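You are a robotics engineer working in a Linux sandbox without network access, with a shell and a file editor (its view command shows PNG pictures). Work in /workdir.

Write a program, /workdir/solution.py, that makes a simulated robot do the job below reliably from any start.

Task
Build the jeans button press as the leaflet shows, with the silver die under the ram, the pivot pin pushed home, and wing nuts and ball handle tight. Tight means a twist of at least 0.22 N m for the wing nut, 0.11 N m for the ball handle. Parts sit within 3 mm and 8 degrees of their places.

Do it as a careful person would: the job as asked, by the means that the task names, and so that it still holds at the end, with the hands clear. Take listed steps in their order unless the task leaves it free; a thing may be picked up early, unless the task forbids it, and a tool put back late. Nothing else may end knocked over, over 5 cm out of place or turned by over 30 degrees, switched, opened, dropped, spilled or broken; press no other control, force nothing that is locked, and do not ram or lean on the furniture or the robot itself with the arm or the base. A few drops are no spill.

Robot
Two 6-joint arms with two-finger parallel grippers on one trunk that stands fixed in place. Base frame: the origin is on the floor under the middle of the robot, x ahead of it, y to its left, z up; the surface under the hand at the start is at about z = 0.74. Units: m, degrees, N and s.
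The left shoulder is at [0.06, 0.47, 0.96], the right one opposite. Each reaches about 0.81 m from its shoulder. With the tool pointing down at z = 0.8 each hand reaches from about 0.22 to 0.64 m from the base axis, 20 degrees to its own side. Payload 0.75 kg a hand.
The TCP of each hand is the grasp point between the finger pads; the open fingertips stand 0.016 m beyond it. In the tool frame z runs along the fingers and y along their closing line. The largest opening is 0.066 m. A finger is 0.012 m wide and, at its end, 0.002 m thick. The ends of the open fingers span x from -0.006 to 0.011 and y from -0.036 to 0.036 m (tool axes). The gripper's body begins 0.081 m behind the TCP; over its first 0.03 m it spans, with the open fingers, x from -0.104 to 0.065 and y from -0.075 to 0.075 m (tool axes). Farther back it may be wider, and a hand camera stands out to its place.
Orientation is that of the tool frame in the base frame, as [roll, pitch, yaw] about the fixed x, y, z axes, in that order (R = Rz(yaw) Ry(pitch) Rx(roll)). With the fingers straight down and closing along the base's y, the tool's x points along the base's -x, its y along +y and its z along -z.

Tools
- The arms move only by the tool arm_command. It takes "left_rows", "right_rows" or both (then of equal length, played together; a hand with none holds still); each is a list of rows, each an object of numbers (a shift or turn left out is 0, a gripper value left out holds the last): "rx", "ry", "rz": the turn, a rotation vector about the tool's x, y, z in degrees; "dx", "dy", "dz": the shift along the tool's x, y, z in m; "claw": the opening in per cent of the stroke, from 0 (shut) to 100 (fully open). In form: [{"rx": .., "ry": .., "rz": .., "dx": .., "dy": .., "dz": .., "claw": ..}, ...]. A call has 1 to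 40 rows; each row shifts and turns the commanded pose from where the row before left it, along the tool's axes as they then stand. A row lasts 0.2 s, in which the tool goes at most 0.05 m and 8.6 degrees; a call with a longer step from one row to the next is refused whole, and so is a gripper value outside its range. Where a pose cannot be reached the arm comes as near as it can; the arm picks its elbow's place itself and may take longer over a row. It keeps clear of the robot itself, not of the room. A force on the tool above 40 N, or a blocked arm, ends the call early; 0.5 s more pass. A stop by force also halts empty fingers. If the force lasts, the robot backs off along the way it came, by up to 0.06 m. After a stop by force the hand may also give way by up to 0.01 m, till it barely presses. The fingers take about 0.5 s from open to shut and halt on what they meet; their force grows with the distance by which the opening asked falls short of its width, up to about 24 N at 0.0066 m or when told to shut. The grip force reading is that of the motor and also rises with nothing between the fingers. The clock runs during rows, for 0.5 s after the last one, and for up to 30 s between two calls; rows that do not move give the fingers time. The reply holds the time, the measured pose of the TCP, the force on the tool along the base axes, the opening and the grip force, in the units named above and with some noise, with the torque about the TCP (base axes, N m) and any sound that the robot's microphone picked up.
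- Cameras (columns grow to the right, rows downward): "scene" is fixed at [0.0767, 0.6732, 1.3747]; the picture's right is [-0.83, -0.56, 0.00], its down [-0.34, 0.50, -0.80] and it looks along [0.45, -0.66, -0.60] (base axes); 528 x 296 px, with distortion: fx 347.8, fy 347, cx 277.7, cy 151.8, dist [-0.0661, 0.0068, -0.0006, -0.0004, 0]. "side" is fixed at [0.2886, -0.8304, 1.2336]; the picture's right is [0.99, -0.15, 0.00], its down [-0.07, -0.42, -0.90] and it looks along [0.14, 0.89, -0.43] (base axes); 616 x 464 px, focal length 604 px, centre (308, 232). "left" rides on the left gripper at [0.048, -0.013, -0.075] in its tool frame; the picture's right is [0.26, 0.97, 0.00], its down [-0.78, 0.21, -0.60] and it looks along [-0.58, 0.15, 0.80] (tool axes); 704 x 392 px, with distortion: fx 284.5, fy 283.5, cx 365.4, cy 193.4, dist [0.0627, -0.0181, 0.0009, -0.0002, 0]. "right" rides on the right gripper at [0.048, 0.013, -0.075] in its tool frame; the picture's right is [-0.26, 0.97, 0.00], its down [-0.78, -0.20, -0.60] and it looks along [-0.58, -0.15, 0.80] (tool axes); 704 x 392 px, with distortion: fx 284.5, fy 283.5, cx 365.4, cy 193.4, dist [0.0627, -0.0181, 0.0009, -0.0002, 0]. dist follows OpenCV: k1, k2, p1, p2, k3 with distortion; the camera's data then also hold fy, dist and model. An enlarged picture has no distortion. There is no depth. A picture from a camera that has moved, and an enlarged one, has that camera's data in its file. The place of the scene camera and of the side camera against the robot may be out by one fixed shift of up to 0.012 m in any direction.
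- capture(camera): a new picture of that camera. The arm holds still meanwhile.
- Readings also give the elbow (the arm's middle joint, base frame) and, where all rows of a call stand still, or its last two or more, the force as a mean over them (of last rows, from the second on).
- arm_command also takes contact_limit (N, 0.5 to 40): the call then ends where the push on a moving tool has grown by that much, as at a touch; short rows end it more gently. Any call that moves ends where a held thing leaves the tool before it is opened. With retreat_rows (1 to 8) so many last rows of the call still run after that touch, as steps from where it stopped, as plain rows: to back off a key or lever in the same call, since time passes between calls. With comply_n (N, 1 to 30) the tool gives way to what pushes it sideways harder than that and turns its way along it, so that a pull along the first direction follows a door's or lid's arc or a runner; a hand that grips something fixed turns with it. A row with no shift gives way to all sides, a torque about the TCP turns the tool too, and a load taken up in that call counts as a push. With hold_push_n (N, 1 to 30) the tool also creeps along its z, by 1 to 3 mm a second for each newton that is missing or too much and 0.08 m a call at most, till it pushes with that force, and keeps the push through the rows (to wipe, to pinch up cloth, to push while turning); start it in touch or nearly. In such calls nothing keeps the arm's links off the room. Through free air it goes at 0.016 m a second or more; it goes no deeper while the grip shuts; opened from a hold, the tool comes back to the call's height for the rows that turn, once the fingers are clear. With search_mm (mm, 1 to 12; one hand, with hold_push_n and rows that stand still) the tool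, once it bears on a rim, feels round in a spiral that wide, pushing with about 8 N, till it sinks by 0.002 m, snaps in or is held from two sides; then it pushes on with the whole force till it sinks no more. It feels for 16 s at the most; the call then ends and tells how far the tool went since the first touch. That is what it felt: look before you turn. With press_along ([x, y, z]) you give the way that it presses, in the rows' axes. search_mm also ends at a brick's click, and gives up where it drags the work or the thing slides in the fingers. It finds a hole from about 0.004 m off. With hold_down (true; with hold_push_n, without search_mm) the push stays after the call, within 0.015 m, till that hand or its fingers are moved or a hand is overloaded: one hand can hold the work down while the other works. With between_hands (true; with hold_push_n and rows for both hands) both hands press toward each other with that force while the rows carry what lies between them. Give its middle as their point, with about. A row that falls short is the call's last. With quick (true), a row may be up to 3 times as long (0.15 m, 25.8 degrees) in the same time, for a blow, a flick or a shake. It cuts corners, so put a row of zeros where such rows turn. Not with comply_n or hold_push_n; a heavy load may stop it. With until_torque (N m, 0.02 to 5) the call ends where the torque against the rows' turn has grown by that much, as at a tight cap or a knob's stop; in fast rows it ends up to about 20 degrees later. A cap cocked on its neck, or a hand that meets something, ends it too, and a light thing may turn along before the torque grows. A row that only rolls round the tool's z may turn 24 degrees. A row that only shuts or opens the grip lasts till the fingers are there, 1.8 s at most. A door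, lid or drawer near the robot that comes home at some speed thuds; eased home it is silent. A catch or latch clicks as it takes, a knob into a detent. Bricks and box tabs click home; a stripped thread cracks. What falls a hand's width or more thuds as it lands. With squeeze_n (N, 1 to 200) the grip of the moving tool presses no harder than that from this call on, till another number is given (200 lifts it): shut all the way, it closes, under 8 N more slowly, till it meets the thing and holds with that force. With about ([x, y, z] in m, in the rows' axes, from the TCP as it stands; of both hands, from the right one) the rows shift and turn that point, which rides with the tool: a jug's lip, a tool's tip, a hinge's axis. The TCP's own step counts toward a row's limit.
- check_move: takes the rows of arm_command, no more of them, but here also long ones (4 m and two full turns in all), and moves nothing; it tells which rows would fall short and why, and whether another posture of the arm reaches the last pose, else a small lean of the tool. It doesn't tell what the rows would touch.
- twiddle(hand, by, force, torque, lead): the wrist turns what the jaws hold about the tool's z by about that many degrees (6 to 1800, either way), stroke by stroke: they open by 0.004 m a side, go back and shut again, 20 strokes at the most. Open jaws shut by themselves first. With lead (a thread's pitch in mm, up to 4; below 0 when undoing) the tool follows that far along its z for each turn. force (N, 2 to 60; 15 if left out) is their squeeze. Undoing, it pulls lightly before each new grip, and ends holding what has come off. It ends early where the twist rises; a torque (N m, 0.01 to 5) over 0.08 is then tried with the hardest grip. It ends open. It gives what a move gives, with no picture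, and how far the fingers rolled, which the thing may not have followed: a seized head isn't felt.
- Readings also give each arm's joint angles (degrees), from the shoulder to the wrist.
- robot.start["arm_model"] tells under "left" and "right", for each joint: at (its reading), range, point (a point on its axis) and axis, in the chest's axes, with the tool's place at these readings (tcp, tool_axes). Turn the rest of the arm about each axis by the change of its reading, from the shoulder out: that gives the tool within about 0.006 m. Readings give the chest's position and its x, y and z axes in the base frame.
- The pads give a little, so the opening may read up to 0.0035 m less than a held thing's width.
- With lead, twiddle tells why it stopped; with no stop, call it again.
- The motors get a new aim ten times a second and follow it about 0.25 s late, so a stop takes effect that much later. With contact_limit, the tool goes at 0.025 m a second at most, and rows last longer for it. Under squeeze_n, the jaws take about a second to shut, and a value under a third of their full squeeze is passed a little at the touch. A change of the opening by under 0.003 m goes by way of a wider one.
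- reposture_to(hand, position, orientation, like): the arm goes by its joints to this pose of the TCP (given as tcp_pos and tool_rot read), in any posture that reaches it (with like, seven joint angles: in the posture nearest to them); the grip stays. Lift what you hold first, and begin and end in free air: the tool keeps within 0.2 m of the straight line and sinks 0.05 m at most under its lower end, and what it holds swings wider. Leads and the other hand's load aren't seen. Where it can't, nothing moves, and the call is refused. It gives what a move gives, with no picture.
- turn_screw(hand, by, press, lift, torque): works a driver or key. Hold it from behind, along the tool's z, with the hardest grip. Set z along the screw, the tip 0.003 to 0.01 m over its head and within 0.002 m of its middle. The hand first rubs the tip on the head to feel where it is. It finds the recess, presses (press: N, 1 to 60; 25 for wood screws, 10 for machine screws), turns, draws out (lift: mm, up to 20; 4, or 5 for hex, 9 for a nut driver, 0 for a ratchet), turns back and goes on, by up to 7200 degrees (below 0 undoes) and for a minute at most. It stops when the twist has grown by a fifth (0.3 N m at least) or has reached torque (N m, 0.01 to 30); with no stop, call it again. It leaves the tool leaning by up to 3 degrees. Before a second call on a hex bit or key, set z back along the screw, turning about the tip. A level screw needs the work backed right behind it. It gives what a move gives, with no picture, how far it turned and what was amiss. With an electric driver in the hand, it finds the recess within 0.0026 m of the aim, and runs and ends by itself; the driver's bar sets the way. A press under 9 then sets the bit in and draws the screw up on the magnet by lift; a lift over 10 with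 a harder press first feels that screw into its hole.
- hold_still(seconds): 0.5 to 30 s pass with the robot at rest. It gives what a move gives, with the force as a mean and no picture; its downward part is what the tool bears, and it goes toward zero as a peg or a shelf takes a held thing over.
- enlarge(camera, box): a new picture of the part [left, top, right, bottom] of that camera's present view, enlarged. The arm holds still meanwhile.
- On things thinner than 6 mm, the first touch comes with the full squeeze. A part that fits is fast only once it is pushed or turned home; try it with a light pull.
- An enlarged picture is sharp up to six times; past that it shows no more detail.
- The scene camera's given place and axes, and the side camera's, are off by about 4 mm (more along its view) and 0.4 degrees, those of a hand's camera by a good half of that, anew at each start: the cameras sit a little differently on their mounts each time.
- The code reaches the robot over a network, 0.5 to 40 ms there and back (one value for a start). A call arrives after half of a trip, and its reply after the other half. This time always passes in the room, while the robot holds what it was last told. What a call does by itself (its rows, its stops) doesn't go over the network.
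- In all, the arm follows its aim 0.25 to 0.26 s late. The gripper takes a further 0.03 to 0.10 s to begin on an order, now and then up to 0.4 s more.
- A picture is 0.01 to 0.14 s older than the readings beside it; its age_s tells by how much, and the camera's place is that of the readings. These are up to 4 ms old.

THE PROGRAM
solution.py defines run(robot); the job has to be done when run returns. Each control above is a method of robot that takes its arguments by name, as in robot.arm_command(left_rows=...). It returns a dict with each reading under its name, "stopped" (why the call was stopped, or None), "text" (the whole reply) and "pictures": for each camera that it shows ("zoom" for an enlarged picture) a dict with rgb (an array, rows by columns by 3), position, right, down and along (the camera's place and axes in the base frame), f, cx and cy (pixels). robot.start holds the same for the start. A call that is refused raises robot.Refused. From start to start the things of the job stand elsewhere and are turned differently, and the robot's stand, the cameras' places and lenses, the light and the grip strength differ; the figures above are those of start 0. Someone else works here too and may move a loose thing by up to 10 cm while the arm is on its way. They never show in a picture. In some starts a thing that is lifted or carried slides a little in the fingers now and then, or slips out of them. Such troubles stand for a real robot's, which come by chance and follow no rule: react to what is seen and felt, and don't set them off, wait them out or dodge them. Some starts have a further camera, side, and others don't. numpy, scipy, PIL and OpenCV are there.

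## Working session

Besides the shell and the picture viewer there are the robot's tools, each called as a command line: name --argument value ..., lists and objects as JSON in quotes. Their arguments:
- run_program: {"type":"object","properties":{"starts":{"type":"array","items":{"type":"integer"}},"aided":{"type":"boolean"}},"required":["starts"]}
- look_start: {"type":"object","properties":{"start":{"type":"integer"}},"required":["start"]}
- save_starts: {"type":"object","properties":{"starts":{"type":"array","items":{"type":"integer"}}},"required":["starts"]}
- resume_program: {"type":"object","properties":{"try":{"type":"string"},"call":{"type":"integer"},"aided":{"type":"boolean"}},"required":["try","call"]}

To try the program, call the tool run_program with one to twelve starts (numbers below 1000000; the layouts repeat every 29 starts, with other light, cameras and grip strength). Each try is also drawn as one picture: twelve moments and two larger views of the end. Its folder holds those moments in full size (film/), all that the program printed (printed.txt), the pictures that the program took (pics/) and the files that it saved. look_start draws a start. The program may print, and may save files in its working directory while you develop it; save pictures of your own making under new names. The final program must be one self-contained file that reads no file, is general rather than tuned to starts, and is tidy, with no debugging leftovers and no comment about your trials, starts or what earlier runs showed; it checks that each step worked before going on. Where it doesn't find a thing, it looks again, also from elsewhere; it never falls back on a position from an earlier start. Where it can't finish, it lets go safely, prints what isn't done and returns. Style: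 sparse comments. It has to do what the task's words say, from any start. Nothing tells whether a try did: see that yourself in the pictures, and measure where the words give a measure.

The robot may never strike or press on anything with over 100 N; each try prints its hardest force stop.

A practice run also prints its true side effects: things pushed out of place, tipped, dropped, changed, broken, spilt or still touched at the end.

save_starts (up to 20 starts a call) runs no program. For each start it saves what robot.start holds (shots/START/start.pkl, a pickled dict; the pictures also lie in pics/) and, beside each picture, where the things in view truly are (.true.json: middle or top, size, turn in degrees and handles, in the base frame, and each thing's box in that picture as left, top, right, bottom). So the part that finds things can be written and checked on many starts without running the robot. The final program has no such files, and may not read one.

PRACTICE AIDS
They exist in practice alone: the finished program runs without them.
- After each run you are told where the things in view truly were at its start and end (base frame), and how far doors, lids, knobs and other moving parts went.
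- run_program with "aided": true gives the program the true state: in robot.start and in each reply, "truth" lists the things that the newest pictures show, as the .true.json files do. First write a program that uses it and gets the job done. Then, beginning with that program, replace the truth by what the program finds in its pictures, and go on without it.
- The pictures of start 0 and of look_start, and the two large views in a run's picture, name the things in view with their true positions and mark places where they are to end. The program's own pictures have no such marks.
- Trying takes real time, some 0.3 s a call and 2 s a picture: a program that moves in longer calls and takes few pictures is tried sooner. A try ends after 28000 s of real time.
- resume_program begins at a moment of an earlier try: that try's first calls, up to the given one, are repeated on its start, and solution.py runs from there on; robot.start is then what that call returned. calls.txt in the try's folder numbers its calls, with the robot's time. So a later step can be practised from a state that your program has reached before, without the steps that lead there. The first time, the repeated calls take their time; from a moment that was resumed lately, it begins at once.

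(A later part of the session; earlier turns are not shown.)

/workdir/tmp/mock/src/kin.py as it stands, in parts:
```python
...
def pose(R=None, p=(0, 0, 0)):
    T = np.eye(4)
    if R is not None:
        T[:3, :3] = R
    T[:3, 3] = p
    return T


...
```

run_program --starts '[0,1,2,5,6,7,8,9,10,13,15,17]' --aided true

```text
start 0: the simulator could not run this start; take another

start 1: the program ran to its end; ended at 406 s after 273 calls; force stops 0; side effects: none; picture: runs/038_start1/film.png
truly, at the start (base frame, m): press frame middle [0.491, -0.358, 0.831], turned 162.0 degrees; washer middle [0.372, 0.025, 0.755], turned -90.0 degrees; washer middle [0.372, -0.025, 0.755], turned -90.0 degrees; button die middle [0.413, 0.17, 0.759], turned -73.0 degrees; rivet die middle [0.342, 0.127, 0.759], turned -137.0 degrees; eyelet die middle [0.339, 0.063, 0.759], turned 146.0 degrees; return spring middle [0.588, 0.08, 0.759], turned -1.0 degrees; press ram middle [0.663, 0.195, 0.789], turned -29.0 degrees; press lever middle [0.647, -0.057, 0.756], turned -67.0 degrees; pivot pin middle [0.428, -0.26, 0.754], turned -90.0 degrees; wing nut middle [0.396, -0.211, 0.755], turned -163.0 degrees; wing nut middle [0.441, 0.0, 0.755], turned -74.0 degrees; ball handle middle [0.581, -0.247, 0.763], turned 165.0 degrees; press base middle [0.529, -0.07, 0.765], turned -90.0 degrees; grey project board middle [0.532, -0.07, 0.758], turned -90.0 degrees
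truly, at the end (base frame, m): press frame middle [0.424, -0.452, 0.762], turned 165.0 degrees; washer middle [0.372, 0.025, 0.755], turned -90.0 degrees; washer middle [0.372, -0.025, 0.755], turned -90.0 degrees; button die middle [0.413, 0.17, 0.759], turned -73.0 degrees; rivet die middle [0.342, 0.127, 0.759], turned -137.0 degrees; eyelet die middle [0.339, 0.063, 0.759], turned 146.0 degrees; return spring middle [0.588, 0.08, 0.759], turned -1.0 degrees; press ram middle [0.663, 0.195, 0.789], turned -29.0 degrees; press lever middle [0.662, -0.092, 0.756], turned -103.0 degrees; pivot pin middle [0.394, -0.326, 0.754], turned 64.0 degrees; wing nut middle [0.384, -0.212, 0.755], turned -153.0 degrees; wing nut middle [0.441, 0.0, 0.755], turned -74.0 degrees; ball handle middle [0.571, -0.351, 0.763], turned 92.0 degrees
setback: stopped in row 9 (right hand): the held thing left the tool; the commanded pose is now the measured one
setback: stopped (right hand): the arm was blocked; the commanded pose is now the measured one
setback: stopped in row 4 (right hand): the arm was blocked; the commanded pose is now the measured one
setback: stopped in row 5 (right hand): the arm was blocked; the commanded pose is now the measured one
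setback: stopped in row 5 (right hand): the arm was blocked; the commanded pose is now the measured one
setback: stopped in row 6 (right hand): the arm was blocked; the commanded pose is now the measured one
setback: stopped in row 7 (right hand): the arm was blocked; the commanded pose is now the measured one
setback: the frame has not stayed as it was put down
undone ['frame']

start 2: the simulator could not run this start; take another

start 5: the simulator could not run this start; take another

start 6: the program ran to its end; ended at 458 s after 270 calls; force stops 0; side effects: press frame is still touched; picture: runs/038_start6/film.png
truly, at the start (base frame, m): press frame middle [0.633, -0.218, 0.831], turned 99.0 degrees; washer middle [0.372, 0.125, 0.755], turned -90.0 degrees; washer middle [0.372, 0.075, 0.755], turned -90.0 degrees; button die middle [0.388, 0.393, 0.751], turned 180.0 degrees; rivet die middle [0.525, 0.24, 0.759], turned -104.0 degrees; eyelet die middle [0.659, 0.278, 0.759], turned 78.0 degrees; return spring middle [0.376, 0.291, 0.759], turned 113.0 degrees; press ram middle [0.33, 0.251, 0.789], turned -64.0 degrees; press lever middle [0.448, 0.104, 0.756], turned -92.0 degrees; pivot pin middle [0.428, -0.16, 0.754], turned -90.0 degrees; wing nut middle [0.344, -0.144, 0.755], turned 96.0 degrees; wing nut middle [0.547, -0.381, 0.749], turned -101.0 degrees; ball handle middle [0.538, -0.163, 0.763], turned 39.0 degrees; press base middle [0.529, 0.03, 0.765], turned -90.0 degrees; grey project board middle [0.532, 0.03, 0.758], turned -90.0 degrees
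truly, at the end (base frame, m): press frame middle [0.449, 0.03, 0.857], turned -98.0 degrees; washer middle [0.372, 0.125, 0.755], turned -90.0 degrees; washer middle [0.372, 0.075, 0.755], turned -90.0 degrees; button die middle [0.388, 0.393, 0.751], turned 180.0 degrees; rivet die middle [0.525, 0.24, 0.759], turned -105.0 degrees; eyelet die middle [0.659, 0.278, 0.759], turned 78.0 degrees; return spring middle [0.376, 0.291, 0.759], turned 113.0 degrees; press ram middle [0.33, 0.251, 0.789], turned -64.0 degrees; press lever middle [0.448, 0.104, 0.756], turned -92.0 degrees; pivot pin middle [0.428, -0.16, 0.754], turned -90.0 degrees; wing nut middle [0.344, -0.144, 0.755], turned 96.0 degrees; wing nut middle [0.547, -0.381, 0.749], turned -101.0 degrees; ball handle middle [0.538, -0.163, 0.763], turned 39.0 degrees; press base middle [0.53, 0.029, 0.765], turned -91.0 degrees; grey project board middle [0.532, 0.03, 0.758], turned -90.0 degrees; button press leaflet middle [0.866, 0.053, 0.873], turned -86.0 degrees
setback: the frame has not stayed as it was put down
setback: the frame is stuck
setback: stopped in row 5 (right hand): the arm was blocked; the commanded pose is now the measured one
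setback: stopped in row 5 (right hand): the arm was blocked; the commanded pose is now the measured one
setback: stopped in row 5 (right hand): the arm was blocked; the commanded pose is now the measured one
setback: stopped in row 5 (right hand): the arm was blocked; the commanded pose is now the measured one
setback: stopped in row 5 (right hand): the arm was blocked; the commanded pose is now the measured one
undone ['frame']

start 7: the program ran to its end; ended at 2509 s after 1317 calls; force stops 0; side effects: none; picture: runs/038_start7/film.png
truly, at the start (base frame, m): press frame middle [0.475, -0.242, 0.831], turned 151.0 degrees; washer middle [0.272, 0.175, 0.755], turned -90.0 degrees; button die middle [0.46, 0.243, 0.759], turned -143.0 degrees; rivet die middle [0.289, 0.383, 0.759], turned 171.0 degrees; eyelet die middle [0.559, 0.313, 0.759], turned 77.0 degrees; return spring middle [0.605, 0.268, 0.759], turned -88.0 degrees; press ram middle [0.577, 0.11, 0.789], turned 12.0 degrees; press lever middle [0.458, -0.071, 0.756], turned -178.0 degrees; pivot pin middle [0.328, -0.11, 0.754], turned -90.0 degrees; wing nut middle [0.362, 0.244, 0.755], turned -54.0 degrees; wing nut middle [0.568, -0.008, 0.755], turned 127.0 degrees; ball handle middle [0.314, -0.31, 0.757], turned 38.0 degrees; press base middle [0.429, 0.08, 0.765], turned -90.0 degrees; grey project board middle [0.432, 0.08, 0.758], turned -90.0 degrees; button press leaflet middle [0.773, 0.079, 0.873], turned -94.0 degrees
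truly, at the end (base frame, m): press frame middle [0.491, 0.123, 0.851], turned -60.0 degrees; washer middle [0.532, 0.048, 0.777], turned -171.0 degrees; button die middle [0.476, 0.15, 0.779], turned 19.0 degrees; rivet die middle [0.425, 0.144, 0.769], turned 38.0 degrees; eyelet die middle [0.455, 0.091, 0.769], turned -117.0 degrees; return spring middle [0.476, 0.15, 0.889], turned -111.0 degrees; press ram middle [0.476, 0.149, 0.871], turned 104.0 degrees; press lever middle [0.472, 0.158, 0.924], turned -61.0 degrees; pivot pin middle [0.498, 0.094, 0.924], turned -58.0 degrees; wing nut middle [0.45, 0.197, 0.787], turned -2.0 degrees; wing nut middle [0.533, 0.048, 0.787], turned -35.0 degrees; ball handle middle [0.437, 0.221, 0.94], turned -22.0 degrees
setback: the wing nut does not get tight
setback: the ball has not stayed as it was put down
setback: the press is not where it was
setback: the press is not where it was
undone ['wing nut', 'ball']

start 8: the simulator could not run this start; take another

start 9: the simulator could not run this start; take another

start 10: the program ran to its end; ended at 2418 s after 1320 calls; force stops 0; side effects: none; picture: runs/038_start10/film.png
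truly, at the start (base frame, m): press frame middle [0.609, -0.122, 0.831], turned 71.0 degrees; washer middle [0.322, 0.125, 0.755], turned -90.0 degrees; washer middle [0.322, 0.075, 0.755], turned -90.0 degrees; button die middle [0.28, 0.294, 0.759], turned -145.0 degrees; rivet die middle [0.586, 0.157, 0.759], turned 179.0 degrees; eyelet die middle [0.466, 0.183, 0.759], turned -21.0 degrees; return spring middle [0.413, 0.34, 0.759], turned 52.0 degrees; press ram middle [0.617, 0.324, 0.789], turned -112.0 degrees; press lever middle [0.384, 0.028, 0.756], turned -90.0 degrees; pivot pin middle [0.378, -0.16, 0.754], turned -90.0 degrees; wing nut middle [0.294, 0.223, 0.755], turned 168.0 degrees; wing nut middle [0.468, -0.147, 0.755], turned 175.0 degrees; ball handle middle [0.572, -0.368, 0.757], turned 104.0 degrees; press base middle [0.479, 0.03, 0.765], turned -90.0 degrees; grey project board middle [0.482, 0.03, 0.758], turned -90.0 degrees
truly, at the end (base frame, m): press frame middle [0.492, 0.044, 0.851], turned -89.0 degrees; washer middle [0.491, 0.129, 0.777], turned 76.0 degrees; washer middle [0.492, -0.041, 0.777], turned -92.0 degrees; button die middle [0.491, 0.074, 0.779], turned -12.0 degrees; rivet die middle [0.443, 0.093, 0.769], turned -164.0 degrees; eyelet die middle [0.444, 0.033, 0.769], turned 93.0 degrees; return spring middle [0.491, 0.074, 0.889], turned -112.0 degrees; press ram middle [0.492, 0.074, 0.871], turned -107.0 degrees; press lever middle [0.492, 0.082, 0.924], turned -89.0 degrees; pivot pin middle [0.485, 0.015, 0.924], turned -87.0 degrees; wing nut middle [0.491, 0.129, 0.793], turned 136.0 degrees; wing nut middle [0.493, -0.041, 0.787], turned -112.0 degrees; ball handle middle [0.316, 0.232, 0.763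], turned 23.0 degrees
setback: the frame has not stayed as it was put down
setback: the frame has not stayed as it was put down
setback: stopped in row 6 (left hand): the arm was blocked; the commanded pose is now the measured one
setback: stopped in row 7 (left hand): the held thing left the tool; the commanded pose is now the measured one
setback: the ball has not stayed as it was put down
setback: the ball is not where it was
undone ['wing nut', 'ball']

start 13: the simulator could not run this start; take another

start 15: the program ran to its end; ended at 2512 s after 1316 calls; force stops 0; side effects: none; picture: runs/038_start15/film.png
truly, at the start (base frame, m): press frame middle [0.514, -0.255, 0.829], turned 88.0 degrees; washer middle [0.322, 0.225, 0.755], turned -90.0 degrees; washer middle [0.322, 0.175, 0.755], turned -90.0 degrees; button die middle [0.648, 0.213, 0.759], turned -38.0 degrees; rivet die middle [0.571, 0.19, 0.759], turned -1.0 degrees; eyelet die middle [0.656, 0.265, 0.759], turned -24.0 degrees; return spring middle [0.402, 0.347, 0.759], turned 155.0 degrees; press ram middle [0.485, 0.353, 0.789], turned 24.0 degrees; press lever middle [0.284, 0.062, 0.756], turned 90.0 degrees; pivot pin middle [0.378, -0.06, 0.754], turned -90.0 degrees; wing nut middle [0.303, -0.232, 0.746], turned 175.0 degrees; wing nut middle [0.273, 0.214, 0.755], turned 59.0 degrees; ball handle middle [0.313, -0.091, 0.763], turned -61.0 degrees; press base middle [0.479, 0.13, 0.765], turned -90.0 degrees; grey project board middle [0.482, 0.13, 0.758], turned -90.0 degrees
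truly, at the end (base frame, m): press frame middle [0.491, 0.109, 0.851], turned -99.0 degrees; washer middle [0.505, 0.193, 0.777], turned 116.0 degrees; washer middle [0.477, 0.026, 0.777], turned 167.0 degrees; button die middle [0.496, 0.138, 0.779], turned -90.0 degrees; rivet die middle [0.451, 0.167, 0.769], turned 80.0 degrees; eyelet die middle [0.442, 0.107, 0.769], turned -23.0 degrees; return spring middle [0.496, 0.139, 0.889], turned -45.0 degrees; press ram middle [0.496, 0.139, 0.871], turned 152.0 degrees; press lever middle [0.495, 0.147, 0.924], turned -97.0 degrees; pivot pin middle [0.479, 0.081, 0.924], turned -97.0 degrees; wing nut middle [0.341, -0.165, 0.753], turned 13.0 degrees; wing nut middle [0.504, 0.193, 0.787], turned 171.0 degrees; ball handle middle [0.312, 0.33, 0.763], turned 158.0 degrees
setback: the frame has not stayed as it was put down
setback: the wing nut does not get tight
setback: the wing nut has not stayed as it was put down
setback: the wing nut has not stayed as it was put down
setback: the wing nut is not where it was
setback: the wing nut is not where it was
setback: the wing nut has not stayed as it was put down
setback: the wing nut is not where it was
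setback: the wing nut has not stayed as it was put down
setback: the ball is not where it was
setback: the ball does not go in
setback: the ball is not in its place
undone ['wing nut', 'wing nut', 'ball', 'check']

start 17: the simulator could not run this start; take another
```

```bash
cd /workdir; free -m; cat /sys/fs/cgroup/memory.max /sys/fs/cgroup/memory.peak 2>/dev/null; cat /sys/fs/cgroup/memory.events 2>/dev/null; for d in runs/038*; do echo $d $(ls $d | tr '\n' ' ' | cut -c1-100) $(stat -c %y $d/state_survey.pkl 2>/dev/null| cut -c12-19) $(stat -c %y $d/notes.txt 2>/dev/null| cut -c12-19); done; cat tmp/mk1.txt | cut -c1-420 | head -90
```

```text
               total        used        free      shared  buff/cache   available
Mem:            3984         355        3460          13         400        3629
Swap:              0           0           0
runs/038_start0 pics printed.txt solution.py
runs/038_start1 calls.txt film film.png log.pkl notes.txt pics printed.txt solution.py stash.pkl state_survey.pkl 01:16:11 01:28:35
runs/038_start10 calls.txt film film.png log.pkl notes.txt pics printed.txt solution.py stash.pkl state_0.pkl state_0 01:17:11 02:19:11
runs/038_start13 pics printed.txt solution.py
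runs/038_start15 calls.txt film film.png log.pkl notes.txt pics printed.txt solution.py stash.pkl state_0.pkl state_0 01:19:07 02:21:12
runs/038_start17 pics printed.txt solution.py
runs/038_start2 pics printed.txt solution.py
runs/038_start5 pics printed.txt solution.py
runs/038_start6 calls.txt film film.png log.pkl notes.txt pics printed.txt solution.py stash.pkl state_survey.pkl 01:19:11 01:27:21
runs/038_start7 calls.txt film film.png log.pkl notes.txt pics printed.txt solution.py stash.pkl state_0.pkl state_0 01:18:52 02:27:49
runs/038_start8 pics printed.txt solution.py
runs/038_start9 pics printed.txt solution.py
START 1 left [] calls 919 pics 176 clock 1446 cpu 100
    4 x force 
    1 x missed the black die 
START 2 left [] calls 948 pics 174 clock 1553 cpu 72
    1 x missed the wing nut 
    5 x force 
    1 x missed the silver die 
    2 x missed the brass die 
    2 x missed the ball 
START 3 left [] calls 883 pics 160 clock 1414 cpu 897
    5 x force 
    1 x missed the wing nut 
    1 x the held thing left the tool 
    1 x missed the lever 
START 4 left [] calls 988 pics 183 clock 1633 cpu 259
    5 x force 
    2 x the held thing left the tool 
    1 x missed the brass die 
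    2 x missed the ball 
START 5 left [] calls 980 pics 184 clock 1573 cpu 149
    1 x missed the frame 
    4 x force 
    2 x missed the wing nut 
    1 x missed the brass die 
    1 x missed the ball 
START 7 left [] calls 809 pics 146 clock 1305 cpu 61
    3 x force 
    1 x missed the wing nut 
    1 x missed the brass die 
    1 x missed the pin 
START 8 left [] calls 925 pics 169 clock 1492 cpu 98
    1 x missed the frame 
    1 x the held thing left the tool 
    1 x force 
    1 x missed the wing nut 
    1 x out of reach 
    1 x missed the black die 
START 11 left [] calls 884 pics 167 clock 1425 cpu 62
    1 x force 
    2 x the held thing left the tool 
    1 x missed the pin 
START 12 left [] calls 798 pics 145 clock 1280 cpu 51
    3 x force 
    1 x missed the ball 
START 13 left [] calls 870 pics 163 clock 1402 cpu 46
    1 x missed the frame 
    3 x force 
    1 x missed the pin 
START 14 left [] calls 856 pics 157 clock 1338 cpu 51
    1 x missed the washer 
    5 x force 
    1 x missed the ball 
START 15 left [] calls 876 pics 156 clock 1415 cpu 87
    1 x missed the frame 
    1 x force 
    1 x missed the wing nut 
    1 x missed the silver die 
START 17 left [] calls 940 pics 180 clock 1516 cpu 63
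    1 x no free way 
    2 x force 
    1 x missed the brass die 
    1 x the held thing left the tool 
START 18 left ['brass die', 'black die', 'spring', 'ram', 'lever', 'pin', 'ball', 'the last check'] calls 450 pics 73 clock 739 cpu 33
    2 x the held thing left the tool 
    1 x missed the wing nut 
    7 x no way to grip the brass die 
```

```bash
cd /workdir; cat runs/038_start0/printed.txt | tail -3; grep -v "^\[[0-9]*\] go \|found\|>> reposture" runs/038_start1/notes.txt | cut -c1-230 | head -70
```

```text
[34] base [527.3 -60.  746. ] [-0.7 -0.   0. ] [0.79, 0.67]
[64] base [527.4 -59.7 746.1] [-0.6  0.3  0.1] [0.83, 0.69]
[64] frame (0, 0) [array([63., 75.]), array([38., 57.])]
[64] lever (0, 0) [array([15., 49.]), array([31., 87.])]
[64] seek 0 42 missing [] doubtful [] 0
[64] checkpoint survey
[64] stage? lever inf 12.3
[64] === staging lever
[67]   fit lever [ 0.3  0.5 -0.2] [-0.3  0.8 -0.1] 0.977 185 1
[72]   width 11.6 of 11.6 off [ 1.8  3.3 -1.3]
[74]   gauge lever [ 0.5  0.2 -0.2] [ 0.2  1.4 -0.2] 0.935 3
[75]    >> arm_command stopped in row 9 (right hand): the held thing left the tool; the commanded pose is now the measured one stopped in row 9 (right hand): the held thing left the tool; the commanded pose is now the measured one
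[75] SETBACK stopped in row 9 (right hand): the held thing left the tool; the commanded pose is now the measured one 
[86] lever (0, 0) [array([25., 82.]), array([12., 49.])]
[86] seek 0 4 missing [] doubtful [] 0
[86] stage? lever 6.1 8.37
[86] ===== frame clock 147
[86] plan frame right ((28, 0, 134), (1, 0, 0)) 30 1 1.27 True
[89]   fit frame [-0.2  0.3  0.4] [-0.1 -0.1  0.1] 0.735 159 1
[94]   width 27.8 of 27.4 off [0.5 0.1 0.4]
[96]   gauge frame [-3.3 -0.1  1.1] [ 1.7  0.2 -0.1] 0.369 111
[98]   gauge frame [ 5.8 -0.   0.4] [0.2 8.5 0.8] 0.511 111
[100]   aim [ 0.2 -0.2  0. ] [-0.   0.   0.1] 0.958 29 1
[100]   aim base [ 0.1 -0.1  0.1] [-0.  -0.   0.1] 0.948 28
[160]   probe 19.2/17.8T 2.3/23.4T 1.5/23.0T 2.0/23.3 2.0/22.6 2.8/22.8T 1.9/21.0 1.9/20.8 3.1/19.5T 1.4/18.8 1.2/18.9 1.2/18.5 1.7/17.3 1.7/16.5 1.7/15.7 1.8/15.6 1.9/15.3T 1.8/12.8T 1.6/14.8T 0.9/15.3T 0.9/15.4T 0.9/15.4T 1.0/15
[162]   gauge frame [-4.   0.3  0.6] [-1.4 -1.1 -1.7] 0.552 111
[164]   aim [ 1.3 -1.2  0.7] [ 0.  -0.   0.1] 0.989 229 1
[164]   aim base [-0. -0.  0.] [ 0. -0.  0.] 0.989 229
[224]   probe 6.6/20.0T 2.6/21.5T 2.3/21.7T 2.2/21.7T 1.8/21.8T 1.1/23.0T 2.2/23.7T 3.5/25.8T 1.4/25.0T 0.4/31.2T 0.5/30.7T 1.5/30.0T 0.9/27.3T 0.7/24.4T 1.4/24.7 2.3/21.5 3.4/19.3 5.8/19.1 7.8/18.6 6.3/18.7 6.3/18.7 6.3/18.7 7.6/
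[225]   gauge frame [-0.2  0.2 -3.9] [  1.1 -17.4  -0.2] 0.584 111
[227]   aim [-0.5  1.5  0.5] [0.  0.1 0.1] 0.967 138 1
[227]   aim base [0. 0. 0.] [-0.  0. -0.] 0.968 138
[241] SETBACK stopped (right hand): the arm was blocked; the commanded pose is now the measured one 
[243]    >> arm_command None stops so far: 1
[244]    >> arm_command stopped in row 4 (right hand): the arm was blocked; the commanded pose is now the measured one stops so far: 2 | stopped in row 4 (right hand): the arm was blocked; the commanded pose is now the measured on
[244] SETBACK stopped in row 4 (right hand): the arm was blocked; the commanded pose is now the measured one 
[246]    >> arm_command None stops so far: 2
[247]    >> arm_command stopped in row 5 (right hand): the arm was blocked; the commanded pose is now the measured one stops so far: 3 | stopped in row 5 (right hand): the arm was blocked; the commanded pose is now the measured on
[247] SETBACK stopped in row 5 (right hand): the arm was blocked; the commanded pose is now the measured one 
[249]    >> arm_command None stops so far: 3
[250]    >> arm_command stopped in row 5 (right hand): the arm was blocked; the commanded pose is now the measured one stops so far: 4 | stopped in row 5 (right hand): the arm was blocked; the commanded pose is now the measured on
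[250] SETBACK stopped in row 5 (right hand): the arm was blocked; the commanded pose is now the measured one 
[252]    >> arm_command None stops so far: 4
[253]    >> arm_command stopped in row 6 (right hand): the arm was blocked; the commanded pose is now the measured one stops so far: 5 | stopped in row 6 (right hand): the arm was blocked; the commanded pose is now the measured on
[253] SETBACK stopped in row 6 (right hand): the arm was blocked; the commanded pose is now the measured one 
[255]    >> arm_command None stops so far: 5
[256]    >> arm_command stopped in row 7 (right hand): the arm was blocked; the commanded pose is now the measured one stops so far: 6 | stopped in row 7 (right hand): the arm was blocked; the commanded pose is now the measured on
[256] SETBACK stopped in row 7 (right hand): the arm was blocked; the commanded pose is now the measured one 
[258]    >> arm_command None stops so far: 6
[259]    >> arm_command None stops so far: 6
[260]   gauge frame [ 4.2 -0.2  9.1] [-1.4  7.8  1. ] 0.493 111
[267]   press 5.0/30.2 3.4/27.2 2.1/22.7 1.9/17.9 2.0/17.3 1.8/17.2 2.3/17.0 0.8/16.9 turn [-3.9  2.2 -6.8]
[269]    >> arm_command None stops so far: 6
[269]   let go [-2.5  0.  -7.4] 51.4
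[270]    >> arm_command None stops so far: 6
[271]   fit frame [-1.5 -8.5 -0.5] [-2.2  1.4 -0. ] 0.197 183 7
[271] SETBACK the frame has not stayed as it was put down 
[271] FAILED mount
[273]    >> arm_command None stops so far: 6
[273] UNDONE ['frame']
[273] cpu 131 clock 406
```

```bash
cd /workdir; grep -v "^\[[0-9]*\] go \|found\|>> reposture" runs/038_start6/notes.txt | cut -c1-330 | sed -n 8,70p
```

```text
[89] stage? ball 3.24 3.24
[89] ===== frame clock 162
[89] plan frame right ((28, 0, 134), (1, 0, 0)) -40 1 6.97 False
[93]   fit frame [-2.2  0.2  0. ] [0.2 0.2 0.9] 0.72 206 1
[98]   width 27.7 of 27.4 off [-1.2 -0.1  1.1]
[100]   gauge frame [-0.5  0.3  1.2] [-0.1  0.7 -0.6] 0.625 3
[102]   gauge frame [ 0.  0. -0.] [ 0.1 -0.1  0.1] 0.685 3
[109]   press 0.2/32.0 0.2/26.5 0.7/21.2 0.3/16.1 0.2/10.4 0.3/3.7 0.5/1.9 0.9/-0.6 turn [ 0.8 -0.5  0.6]
[111]   let go [-0.4  1.7 -1.5] 51.4
[113]   fit frame [-1.   2.6 -0.9] [-3.3 -0.1 -0.6] 0.353 204 7
[113] SETBACK the frame has not stayed as it was put down 
[123] frame (0, 0) [array([51., 64.]), array([23., 36.])]
[123] seek 0 4 missing [] doubtful [] 0
[123] plan frame right ((28, 0, 134), (1, 0, 0)) 50 1 2.72 True
[126]   fit frame [-0.1 -1.2  1.3] [0.3 0.2 0.2] 0.643 144 1
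[133]   width 27.7 of 27.4 off [0.2 0.4 0.2]
[135]   gauge frame [0.8 0.1 0.5] [-0.1  0.5  0. ] 0.653 3
[138]   gauge frame [-0.2  0.1  0.4] [ 0.   0.2 -0.1] 0.692 3
[140]   aim [-0.9  0.2  0.2] [0.  0.  0.2] 0.897 109 1
[140]   aim base [ 0. -0.  0.] [0. 0. 0.] 0.897 109
[177]   probe 3.1/19.7T 0.9/19.0T 0.5/13.4 0.5/13.0 0.3/12.6 0.5/12.6 0.6/12.2 1.5/10.5T 0.1/10.7 0.9/10.6 0.9/10.3 0.7/9.5 0.7/9.1 0.9/8.6 1.8/2.4T 1.5/5.6T 0.8/5.7T 0.9/5.6T 0.9/5.4T 1.4/4.4T 0.4/8.5 0.7/7.6 1.6/7.4T 1.5/3.0T 2.5/0.5 3.3/0.1 3.3/0.1 3.2/0.1 3.4/0.1W 1.1/1.3W 0.9/1.4W 2.4/1.3W 0.5/2.4T 3.8/2.4T 0.9/3.2T 1.2/3.1
[179]   gauge frame [-0.1 -0.   0.1] [ 0.3 -0.   0.2] 0.669 3
[181]   aim [-0.1 -0.   0.1] [-0.   0.   0.1] 0.885 111 1
[181]   aim base [ 0. -0.  0.] [-0.  0. -0.] 0.885 111
[219]   probe 3.7/19.1T 2.1/23.1 2.6/24.2 2.6/23.7T 0.7/21.9 0.9/20.2 0.9/19.2 0.9/18.8 0.7/16.2T 0.6/15.2T 1.8/19.0 2.0/18.8 2.0/18.1T 0.7/11.5T 0.9/10.2T 0.2/10.0T 1.3/14.7T 0.7/14.2T 1.0/13.9T 0.9/11.0T 1.1/10.8T 1.5/14.4T 1.7/14.1 0.6/13.4 0.7/13.2 1.6/13.1 1.5/12.4 1.1/8.2 1.4/6.7 1.6/5.4 1.9/3.8 2.8/2.1 3.0/1.9 1.9/2.2 2.1
[239]   press 3.1/16.0 2.7/15.5 0.9/15.8 0.5/15.2 1.7/15.1 2.3/14.9 4.0/14.0 4.1/13.9 4.1/13.8 3.5/13.8 3.4/13.8 3.4/12.3 3.3/12.5 3.4/12.8 4.7/13.0 4.4/12.9 4.7/13.0 6.4/13.2 6.7/13.2 6.5/13.3 7.4/13.9 turn [ 0.3 -0.6  3.2]
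[239] SETBACK the frame is stuck 
[243]    >> arm_command stopped in row 5 (right hand): the arm was blocked; the commanded pose is now the measured one stops so far: 1 | stopped in row 5 (right hand): the arm was blocked; the commanded pose is now the measured one
[243] SETBACK stopped in row 5 (right hand): the arm was blocked; the commanded pose is now the measured one 
[245]    >> arm_command None stops so far: 1
[246]    >> arm_command stopped in row 5 (right hand): the arm was blocked; the commanded pose is now the measured one stops so far: 2 | stopped in row 5 (right hand): the arm was blocked; the commanded pose is now the measured one
[246] SETBACK stopped in row 5 (right hand): the arm was blocked; the commanded pose is now the measured one 
[248]    >> arm_command None stops so far: 2
[249]    >> arm_command stopped in row 5 (right hand): the arm was blocked; the commanded pose is now the measured one stops so far: 3 | stopped in row 5 (right hand): the arm was blocked; the commanded pose is now the measured one
[249] SETBACK stopped in row 5 (right hand): the arm was blocked; the commanded pose is now the measured one 
[251]    >> arm_command None stops so far: 3
[252]    >> arm_command stopped in row 5 (right hand): the arm was blocked; the commanded pose is now the measured one stops so far: 4 | stopped in row 5 (right hand): the arm was blocked; the commanded pose is now the measured one
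[252] SETBACK stopped in row 5 (right hand): the arm was blocked; the commanded pose is now the measured one 
[254]    >> arm_command None stops so far: 4
[255]    >> arm_command stopped in row 5 (right hand): the arm was blocked; the commanded pose is now the measured one stops so far: 5 | stopped in row 5 (right hand): the arm was blocked; the commanded pose is now the measured one
[255] SETBACK stopped in row 5 (right hand): the arm was blocked; the commanded pose is now the measured one 
[255] FAILED mount
[257]    >> arm_command None stops so far: 5
[258]    >> arm_command stopped in row 5 (right hand): the arm was blocked; the commanded pose is now the measured one stops so far: 6 | stopped in row 5 (right hand): the arm was blocked; the commanded pose is now the measured one
[258] SETBACK stopped in row 5 (right hand): the arm was blocked; the commanded pose is now the measured one 
[260]    >> arm_command None stops so far: 6
[261]    >> arm_command stopped in row 5 (right hand): the arm was blocked; the commanded pose is now the measured one stops so far: 7 | stopped in row 5 (right hand): the arm was blocked; the commanded pose is now the measured one
[262]    >> arm_command None stops so far: 7
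[264]    >> arm_command None stops so far: 7
[265]    >> arm_command stopped in row 5 (right hand): the arm was blocked; the commanded pose is now the measured one stops so far: 8 | stopped in row 5 (right hand): the arm was blocked; the commanded pose is now the measured one
[266]    >> arm_command None stops so far: 8
[268]    >> arm_command None stops so far: 8
[269]    >> arm_command stopped in row 4 (right hand): the arm was blocked; the commanded pose is now the measured one stops so far: 9 | stopped in row 4 (right hand): the arm was blocked; the commanded pose is now the measured one
[270]    >> arm_command None stops so far: 9
[270] UNDONE ['frame']
[270] cpu 136 clock 458
```

```bash
cd /workdir; cat > nt.sh <<'E'
#!/bin/sh
# nt.sh run from to [width]
awk -v a=$2 -v b=$3 '{n=substr($1,2)+0; if ($1 ~ /^\[[0-9]+\]$/) last=n; if (last>=a && last<=b) print}' runs/$1/notes.txt | grep -v "^\[[0-9]*\] go \| found \|>> .* None stops\|aim base\|  back " | sed 's/; the commanded pose.*//; s/  */ /g' | cut -c1-${4:-170}
E
chmod +x nt.sh; for s in 7 10 15; do echo == $s; grep "=====\|SETBACK\|FAILED\|OVERTIME\|staging" runs/038_start$s/notes.txt | cut -c1-70 | tr '\n' ';' | sed 's/=====//g; s/clock/@/g; s/SETBACK/!/g'; echo; done
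```

```text
== 7
[79]  frame @ 148;[142]  washer @ 265;[190]  washer @ 336;[224]  wing nut @ 388;[465] ! the wing nut does not get tight ;[470] OVERTIME;[470] FAILED mount;[471]  wing nut @ 909;[697]  silver die @ 1378;[739]  brass die @ 1443;[783]  black die @ 1500;[830]  spring @ 1568;[872]  ram @ 1628;[936]  lever @ 1707;[986]  pin @ 1793;[1035]  ball @ 1878;[1057] ! the ball has not stayed as it was put down ;[1244] ! the press is not where it was ;[1250] OVERTIME;[1250] FAILED mount;[1251]  look over 2403;[1254] ! the press is not where it was ;
== 10
[76]  frame @ 127;[103] ! the frame has not stayed as it was put down ;[142] ! the frame has not stayed as it was put down ;[202]  washer @ 382;[237]  washer @ 441;[276]  wing nut @ 499;[362] ! stopped in row 6 (left hand): the arm was blocked; the c;[366] ! stopped in row 7 (left hand): the held thing left the to;[575] OVERTIME;[575] FAILED mount;[576]  wing nut @ 1022;[796]  silver die @ 1443;[837]  brass die @ 1502;[869]  black die @ 1542;[902]  spring @ 1597;[943]  ram @ 1651;[996]  lever @ 1718;[1039]  pin @ 1776;[1101]  ball @ 1861;[1126] ! the ball has not stayed as it was put down ;[1217] ! the ball is not where it was ;[1300] OVERTIME;[1300] FAILED mount;[1313] ! the ball has not stayed as it was put down ;[1313]  look over 2404;
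== 15
[77]  frame @ 133;[107] ! the frame has not stayed as it was put down ;[195]  washer @ 380;[238]  washer @ 445;[270]  wing nut @ 496;[482] ! the wing nut does not get tight ;[512] OVERTIME;[512] FAILED mount;[515]  wing nut @ 1020;[542] ! the wing nut has not stayed as it was put down ;[573] ! the wing nut has not stayed as it was put down ;[584] ! the wing nut is not where it was ;[595] ! the wing nut is not where it was ;[629] ! the wing nut has not stayed as it was put down ;[640] ! the wing nut is not where it was ;[671] ! the wing nut has not stayed as it was put down ;[671] FAILED mount;[672]  silver die @ 1358;[711]  brass die @ 1411;[754]  black die @ 1478;[799]  spring @ 1536;[843]  ram @ 1599;[892]  lever @ 1660;[928]  pin @ 1715;[992]  ball @ 1810;[995] ! the ball is not where it was ;[1237] ! the ball does not go in ;[1237] OVERTIME;[1237] FAILED mount;[1250] ! the ball has not stayed as it was put down ;[1250]  look over 2352;[1270] ! the ball is not in its place ;[1314] OVERTIME;[1314] FAILED look_over;
```

```bash
cd /workdir; grep "stroke\|twists\| fork \|TRUE wing\|pull\|start thr\|SETB" runs/038_start7/notes.txt | sed 's/  */ /g' | cut -c1-150 | head -75
```

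```text
[259] start thread 90
[261] pull 0.895
[266] TRUE wing nut [-84.6 -0.2 27. ] yaw 29 tilt 0 | base [430. 81. 765.] -88
[266] fork left 18 90 -130 1.28
[280] stroke 0 from 124 by 106 twist 0.01 width 20.8 20.8 miss [-1.3 -2.9 0.7]
[285] TRUE wing nut [-84.6 0.8 27. ] yaw -51 tilt 0 | base [429. 81. 765.] -88
[289] stroke 1 far from 23.9 by 206 twist 0.03 width 20.8 21.3 miss [ 0.6 0.6 -0.2]
[295] stroke 2 far from 13 by 217 twist 0.06 width 20.8 21.3 miss [ 1. 0.9 -0.5]
[300] stroke 3 far from 13 by 217 twist 0.04 width 20.8 21.3 miss [ 1.3 0.8 -0.4]
[305] stroke 4 far from 13 by 217 twist -0.01 width 20.8 20.8 miss [ 0.3 -0.5 0.1]
[310] TRUE wing nut [-84.6 -0.2 25. ] yaw -50 tilt 0 | base [430. 81. 765.] -88
[313] stroke 5 far from 23 by 207 twist 0.04 width 20.8 21.3 miss [ 1.1 1. -0.4]
[318] stroke 6 far from 13 by 217 twist -0.01 width 20.8 21.1 miss [ 0.4 0.5 -0.5]
[323] stroke 7 far from 13 by 217 twist 0.02 width 20.8 21.3 miss [ 0.8 1.2 -0.1]
[328] stroke 8 far from 13 by 217 twist -0.01 width 21.1 21.3 miss [-0.4 -0.1 -0.6]
[333] TRUE wing nut [-85.8 -0.6 23. ] yaw -52 tilt 0 | base [430. 80. 765.] -89
[336] stroke 9 from 26.3 by 1.53 twist 0.01 width 20.5 21.1 miss [-3.5 -0.1 -2.4]
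[348] twists -0.03 -0.02 0.02 0.00 0.03 0.01 0.02 0.06 0.09 0.04 0.09 0.11 width 21.3 miss [-1.4 -0.3 -1.3]
[354] TRUE wing nut [-85.8 -0.6 23. ] yaw -81 tilt 0 | base [430. 80. 765.] -89
[357] stroke 10 from 55 by 175 twist 0.03 width 20.5 21.1 miss [ 0.2 0.6 -0.4]
[365] stroke 11 from 13 by 217 twist -0.00 width 20.5 21.1 miss [ 0.4 0.7 -0.9]
[374] stroke 12 from 13 by 217 twist 0.01 width 20.8 21.1 miss [-0.5 -0.6 -0.1]
[379] TRUE wing nut [-85.8 -0.6 21. ] yaw 135 tilt 0 | base [430. 80. 765.] -89
[383] stroke 13 from 17.8 by 86.9 twist -0.03 width 21.3 21.6 miss [-3.8 0.2 -4.2]
[409] twists 0.00 0.11 0.07 0.14 0.21 0.17 0.13 0.23 0.20 0.17 0.11 0.11 0.16 0.09 0.20 0.21 0.20 0.23 0.27 0.27 0.27 0.23 0.11 0.12 0.06 width 19 mis
[415] TRUE wing nut [-84.6 0.8 21. ] yaw 81 tilt 0 | base [429. 83. 765.] -88
[422] stroke 14 from 73.3 by 157 twist 0.02 width 20.5 20.8 miss [-1.4 1.6 -6.1]
[430] stroke 15 from 13 by 217 twist -0.02 width 21.3 20.8 miss [ 0.2 1.5 -6.9]
[438] stroke 16 from 13 by 217 twist 0.02 width 21.3 20.8 miss [ 0.3 0.6 -5.6]
[443] TRUE wing nut [-85.2 0. 21. ] yaw 81 tilt 0 | base [424. 75. 765.] -85
[446] stroke 17 from 68.7 by 161 twist 0.16 width 20.8 19.8 miss [16.3 13.6 -7.4]
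[446] twists width 19.8 miss [15.5 13.3 -7.7]
[452] TRUE wing nut [-85.2 -0.4 21. ] yaw 59 tilt 0 | base [424. 76. 765.] -91
[457] stroke 18 from 97 by 133 twist -0.01 width 20.8 21.3 miss [-0.4 -2.8 -1.2]
[463] stroke 19 from 13 by 217 twist 0.02 width 21.3 20.5 miss [ 0.2 -1.7 -1. ]
[465] SETBACK the wing nut does not get tight 
[468] fork left 21 120 -100 1.57
[516] start thread 54
[518] pull 0.196
[523] TRUE wing nut [-85.4 0. 21. ] yaw 59 tilt 0 | base [431. 74. 765.] -95
[523] TRUE wing nut [85.2 -0.1 28. ] yaw 252 tilt 0 | base [431. 74. 765.] -95
[523] fork right 30 270 0 3.2
[537] stroke 0 from 39.6 by 190 twist 0.09 width 20.8 21.1 miss [ 3.9 -0.5 -1.3]
[542] TRUE wing nut [-85.4 0. 21. ] yaw 59 tilt 0 | base [431. 74. 765.] -95
[542] TRUE wing nut [85.2 -0.1 27. ] yaw 92 tilt 0 | base [431. 74. 765.] -95
[545] stroke 1 far from 18.6 by 211 twist 0.15 width 20.8 21.6 miss [ 3.9 0.3 -0.5]
[545] twists width 21.6 miss [ 3.6 0.2 -0.6]
[551] TRUE wing nut [-85.4 0. 21. ] yaw 59 tilt 0 | base [431. 74. 765.] -95
[551] TRUE wing nut [85.2 -0.1 27. ] yaw 273 tilt 0 | base [431. 74. 765.] -95
[554] stroke 2 far from 17 by 213 twist 0.03 width 20.8 21.3 miss [-5.5 3.1 -6.6]
[560] stroke 3 far from 13 by 217 twist 0.11 width 20.8 21.3 miss [ 1.8 0.4 -2. ]
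[566] stroke 4 far from 13 by 217 twist 0.14 width 20.8 20.3 miss [-4.2 5.8 -4.6]
[571] TRUE wing nut [-85.4 0. 21. ] yaw 59 tilt 0 | base [431. 74. 765.] -95
[571] TRUE wing nut [84.1 0.8 26. ] yaw 119 tilt 0 | base [431. 74. 765.] -95
[574] stroke 5 far from 171 by 59.2 twist 0.13 width 20.8 21.6 miss [ 3.3 -0.4 -0.2]
[580] stroke 6 far from 13 by 217 twist 0.17 width 20.8 21.6 miss [ 2.9 0.2 -0.8]
[580] twists width 21.6 miss [ 2.6 0.1 -0.8]
[586] TRUE wing nut [-85.4 0. 21. ] yaw 59 tilt 0 | base [431. 74. 765.] -95
[586] TRUE wing nut [84.1 0.8 25. ] yaw 271 tilt 0 | base [431. 74. 765.] -95
[590] stroke 7 far from 19.7 by 201 twist 0.04 width 20.8 20.8 miss [ 3.9 -0.4 -0.8]
[593] twists 0.13 0.17 0.11 width 21.6 miss [ 2. -1.2 -0.5]
[599] TRUE wing nut [-84.4 0.1 21. ] yaw 59 tilt 0 | base [431. 75. 765.] -95
[599] TRUE wing nut [85.1 0.9 24. ] yaw 83 tilt 0 | base [431. 75. 765.] -95
[602] stroke 8 far from 27.3 by 203 twist 0.16 width 20.8 21.6 miss [ 3.3 0.4 -0.6]
[602] twists width 21.6 miss [ 3. 0.3 -0.6]
[608] TRUE wing nut [-84.4 -0.9 21. ] yaw 59 tilt 0 | base [432. 75. 765.] -95
[608] TRUE wing nut [85.2 -0.1 24. ] yaw 271 tilt 0 | base [432. 75. 765.] -95
[612] stroke 9 far from 19.7 by 210 twist 0.18 width 20.8 21.3 miss [ 3.9 0.3 -0.7]
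[612] twists width 21.3 miss [ 3.6 0.2 -0.7]
[618] TRUE wing nut [-84.4 -0.9 21. ] yaw 59 tilt 0 | base [432. 75. 765.] -95
[618] TRUE wing nut [85.2 -0.1 23. ] yaw 93 tilt 0 | base [432. 75. 765.] -95
[622] stroke 10 from 17.8 by 212 twist 0.13 width 20.8 21.6 miss [ 4. 0.1 -0.5]
[630] stroke 11 from 13 by 217 twist 0.07 width 20.5 21.3 miss [ 5.4 -0.2 0.7]
[637] stroke 12 from 13 by 217 twist 0.03 width 21.3 21.3 miss [5.3 0.4 0.5]
[642] TRUE wing nut [-85.1 -0.6 21. ] yaw 59 tilt 0 | base [434. 76. 765.] -94
```

```bash
cd /workdir; f(){ grep "stroke\|twists\| fork \|TRUE wing\|pull\|start thr\|SETB" runs/038_start$1/notes.txt | sed 's/  */ /g; s/; the commanded.*//; s/tilt 0 | //; s/TRUE wing nut/T/' | awk -v a=$2 -v b=$3 '{n=substr($1,2)+0; if (n>=a && n<=b) print}' | cut -c1-190; }; f 7 643 697; echo; f 10 276 575 | grep -v "stroke [1-8] far" | head -42; echo; f 10 740 796; echo; f 15 370 482
```

```text
[646] stroke 13 from 175 by 54.5 twist 0.10 width 20.5 21.6 miss [ 5.1 -0.5 -0.4]
[652] stroke 14 from 13 by 200 twist 0.01 width 20.5 21.1 miss [5.5 1. 1.6]
[657] twists 0.09 0.12 0.14 0.14 0.09 width 21.6 miss [ 5.2 -0.9 0.4]
[665] T [-84.8 0.8 21. ] yaw 58 base [435. 76. 765.] -93
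[665] T [85.5 -1.2 21. ] yaw 95 base [435. 76. 765.] -93
[670] stroke 15 from 13.8 by 216 twist 0.02 width 20.5 21.6 miss [0.5 3. 0.7]
[677] stroke 16 from 13 by 217 twist -0.04 width 21.6 21.3 miss [1. 3.6 1.3]
[682] T [-85.1 -0.6 21. ] yaw 59 base [436. 78. 765.] -94
[682] T [84.3 0.3 21. ] yaw 30 base [436. 78. 765.] -94
[686] stroke 17 from 79.4 by 38.2 twist 0.21 width 21.3 21.6 miss [-1.5 2.2 0.9]
[688] twists 0.39 0.44 width 22.6 miss [-1. 1.8 0.5]
[696] T [-84.8 -0.3 21. ] yaw 59 base [432. 79. 765.] -96
[696] T [85.2 -0.5 21. ] yaw 26 base [432. 79. 765.] -96

[307] start thread 84
[309] pull 3.63
[323] start thread 84
[325] pull 6.54
[358] start thread 84
[360] pull 4.55
[362] SETBACK stopped in row 6 (left hand): the arm was blocked
[366] SETBACK stopped in row 7 (left hand): the held thing left the tool

[743] stroke 12 from 13 by 217 twist 0.09 width 20.8 21.6 miss [ 4.8 -0.8 -0. ]
[748] T [-85.8 -0.6 27. ] yaw 214 base [480. 47. 765.] -89
[748] T [84.2 0.4 22. ] yaw 264 base [480. 47. 765.] -89
[753] stroke 13 from 9.68 by 220 twist 0.15 width 20.8 22 miss [ 5.3 -1.3 -1.6]
[753] twists width 22 miss [ 5. -1.3 -1.5]
[759] T [-84.8 -0.6 27. ] yaw 214 base [480. 48. 765.] -89
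[759] T [85.2 0.4 21. ] yaw 80 base [480. 48. 765.] -89
[763] stroke 14 from 14.5 by 42.2 twist 0.00 width 20.8 21.6 miss [-3.5 1. -2.8]
[776] twists 0.09 0.15 0.08 0.08 0.08 0.15 0.17 0.14 0.01 0.10 0.11 0.05 width 21.4 miss [-4. 3.8 -1.7]
[782] T [-84.8 0.4 27. ] yaw 214 base [479. 49. 765.] -89
[782] T [85.2 0.4 21. ] yaw 53 base [479. 49. 765.] -89
[787] stroke 15 from 40.5 by 117 twist 0.39 width 20.8 23.6 miss [ 0.4 1.4 -2.4]
[789] twists 0.46 0.59 width 23.8 miss [ 0.2 0.9 -2.2]
[795] T [-84.8 0.4 27. ] yaw 213 base [479. 49. 765.] -89
[795] T [85.2 -0.6 21. ] yaw -23 base [479. 49. 765.] -89

[373] stroke 7 far from 13 by 217 twist -0.00 width 20.9 21.2 miss [-1.9 2.3 -5.3]
[380] stroke 8 far from 13 by 217 twist 0.02 width 20.9 21.1 miss [-1.9 1.9 -5. ]
[385] T [-85. 0. 23.] yaw 58 base [478. 130. 765.] -90
[389] stroke 9 from 17.2 by 213 twist 0.01 width 20.9 21.1 miss [-1.5 1.6 -2.2]
[395] stroke 10 from 13 by 217 twist 0.06 width 20.9 21.1 miss [-0.9 1.2 -1.8]
[402] stroke 11 from 13 by 217 twist 0.05 width 20.9 20.5 miss [-5.1 4.4 -6.2]
[409] stroke 12 from 13 by 217 twist 0.07 width 31 20.2 miss [ 1.6 -3.1 3.4]
[414] T [-85.4 0. 21. ] yaw -70 base [490. 131. 765.] -95
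[417] stroke 13 from 148 by 82.3 twist 0.13 width 20.5 19.1 miss [-4.4 8.9 -8. ]
[425] stroke 14 from 13 by 217 twist 0.10 width 21.1 21.1 miss [ 0.2 7.6 -8.1]
[432] stroke 15 from 13 by 217 twist -0.01 width 23 20.9 miss [-3.4 2.3 -6.1]
[441] stroke 16 from 13 by 217 twist 0.01 width 21.4 21.4 miss [-2. -2.7 -2.2]
[446] T [-85. -0.4 21. ] yaw -70 base [495. 128. 765.] -99
[449] stroke 17 from 154 by 33.9 twist -0.01 width 21.4 19.8 miss [-4.9 -1.1 -3.1]
[460] twists -0.04 0.11 0.09 0.10 0.09 0.19 0.25 0.23 0.24 0.17 0.20 width 22.5 miss [-6.3 6.1 -7. ]
[467] T [-85.2 0.3 21. ] yaw -71 base [491. 128. 765.] -97
[470] stroke 18 from 153 by 76.9 twist 0.08 width 20.5 21.2 miss [-1.9 7.1 -4.7]
[480] stroke 19 from 13 by 217 twist 0.01 width 20.2 20.9 miss [ 2. 11.5 -4.8]
[482] SETBACK the wing nut does not get tight 
```

```bash
cd /workdir; sed -n '/^def fingers/,$p' src/shapes.py | cut -c1-220; for s in 0 1 3 6 10; do echo == $s; grep "twists\|orbit\|SETB" runs/034_start$s/notes.txt | sed 's/  */ /g' | cut -c1-140 | awk '{n=substr($1,2)+0; if (n<760) print}' | head -7; done
```

```text
def fingers(opening):
    """Both fingers in the tool's frame, so many mm apart."""
    blade = [(x, y, 16.5) for x in (-2, 8.5) for y in (0, 2)] + [(x, y, -45) for x in (-17, 23) for y in (3, 24)]
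    root = [(x, y, z) for x, z in ((23, -45), (32, -52), (32, -58), (24, -82), (-20, -82), (-22, -58), (-17, -45)) for y in (3, 25)]
    return Shape([Solid([(x, side * (opening / 2 + y), z) for x, y, z in part]) for part in (blade, root) for side in (1, -1)])


@functools.lru_cache(None)
def palm(lens_side):
    """The gripper's body, wrist and cameras."""
    return Shape([
        box(-24, 26, -75, 75, -112, -81), box(-38, 30, -30, 30, -150, -112), box(-38, 38, -32, 32, -240, -150),
        slab([(26, -86), (44, -76), (55, -72), (66, -84), (55, -99), (26, -96)], 13 * lens_side - 13, 13 * lens_side + 13),
        slab([(-38, -118), (-58, -116), (-94, -99), (-110, -126), (-72, -148), (-38, -142)], -32, 32)])
== 0
[262] orbit left 30 -1 108 0.713
[332] twists 0.03 0.08 0.03 0.05 0.05 0.09 0.04 0.03 0.03
[356] twists -0.04 0.00 0.04 0.04 0.04 0.05 0.05 0.04 0.05 0.04 0.03
[493] twists 0.11 0.15 0.22 0.19 0.17 0.22 0.30 0.30 0.30 0.37 0.35 0.38 0.36 0.28 0.27 0.17 0.19 0.23 0.26 0.18 0.18 0.14 0.12
[503] twists 0.40 0.40 0.50 0.51
== 1
[249] orbit left 37 -1 90 1.54
[658] twists 0.05 0.07 0.06 0.07 0.05 0.06 0.04 0.03 0.04 0.06 0.03
== 3
[230] orbit left 24 -1 144 0.298
[415] twists 0.06 0.07 0.07 0.26 0.45 0.44 0.45 0.48
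== 6
[224] orbit left 30 -1 108 0.986
[382] twists 0.04 -0.06 -0.02 0.08 0.07 -0.01 0.08 0.08 0.06 -0.00 0.02
[432] twists 0.11 0.13 0.17 0.16 0.20 0.16 0.15 0.18 0.33 0.46 0.50
 self.enter(part, seat, orbit, start)
== 10
[275] orbit left 18 -1 120 0.773
[300] orbit left 30 -1 120 0.702
[323] twists 0.04 0.04 0.03 0.05 0.02 0.02 0.01 0.07 0.07 0.05 0.05
[363] twists 0.06 0.08 0.12 0.10 0.14 0.07 0.03 0.09 0.06
[404] twists 0.03 0.07 0.06 0.17 0.11 0.08 0.09 0.07 0.08
[444] twists 0.07 0.12 0.07 0.17 0.03 0.10 0.07 0.10 0.05
[473] orbit left 30 -1 126 1.26
```

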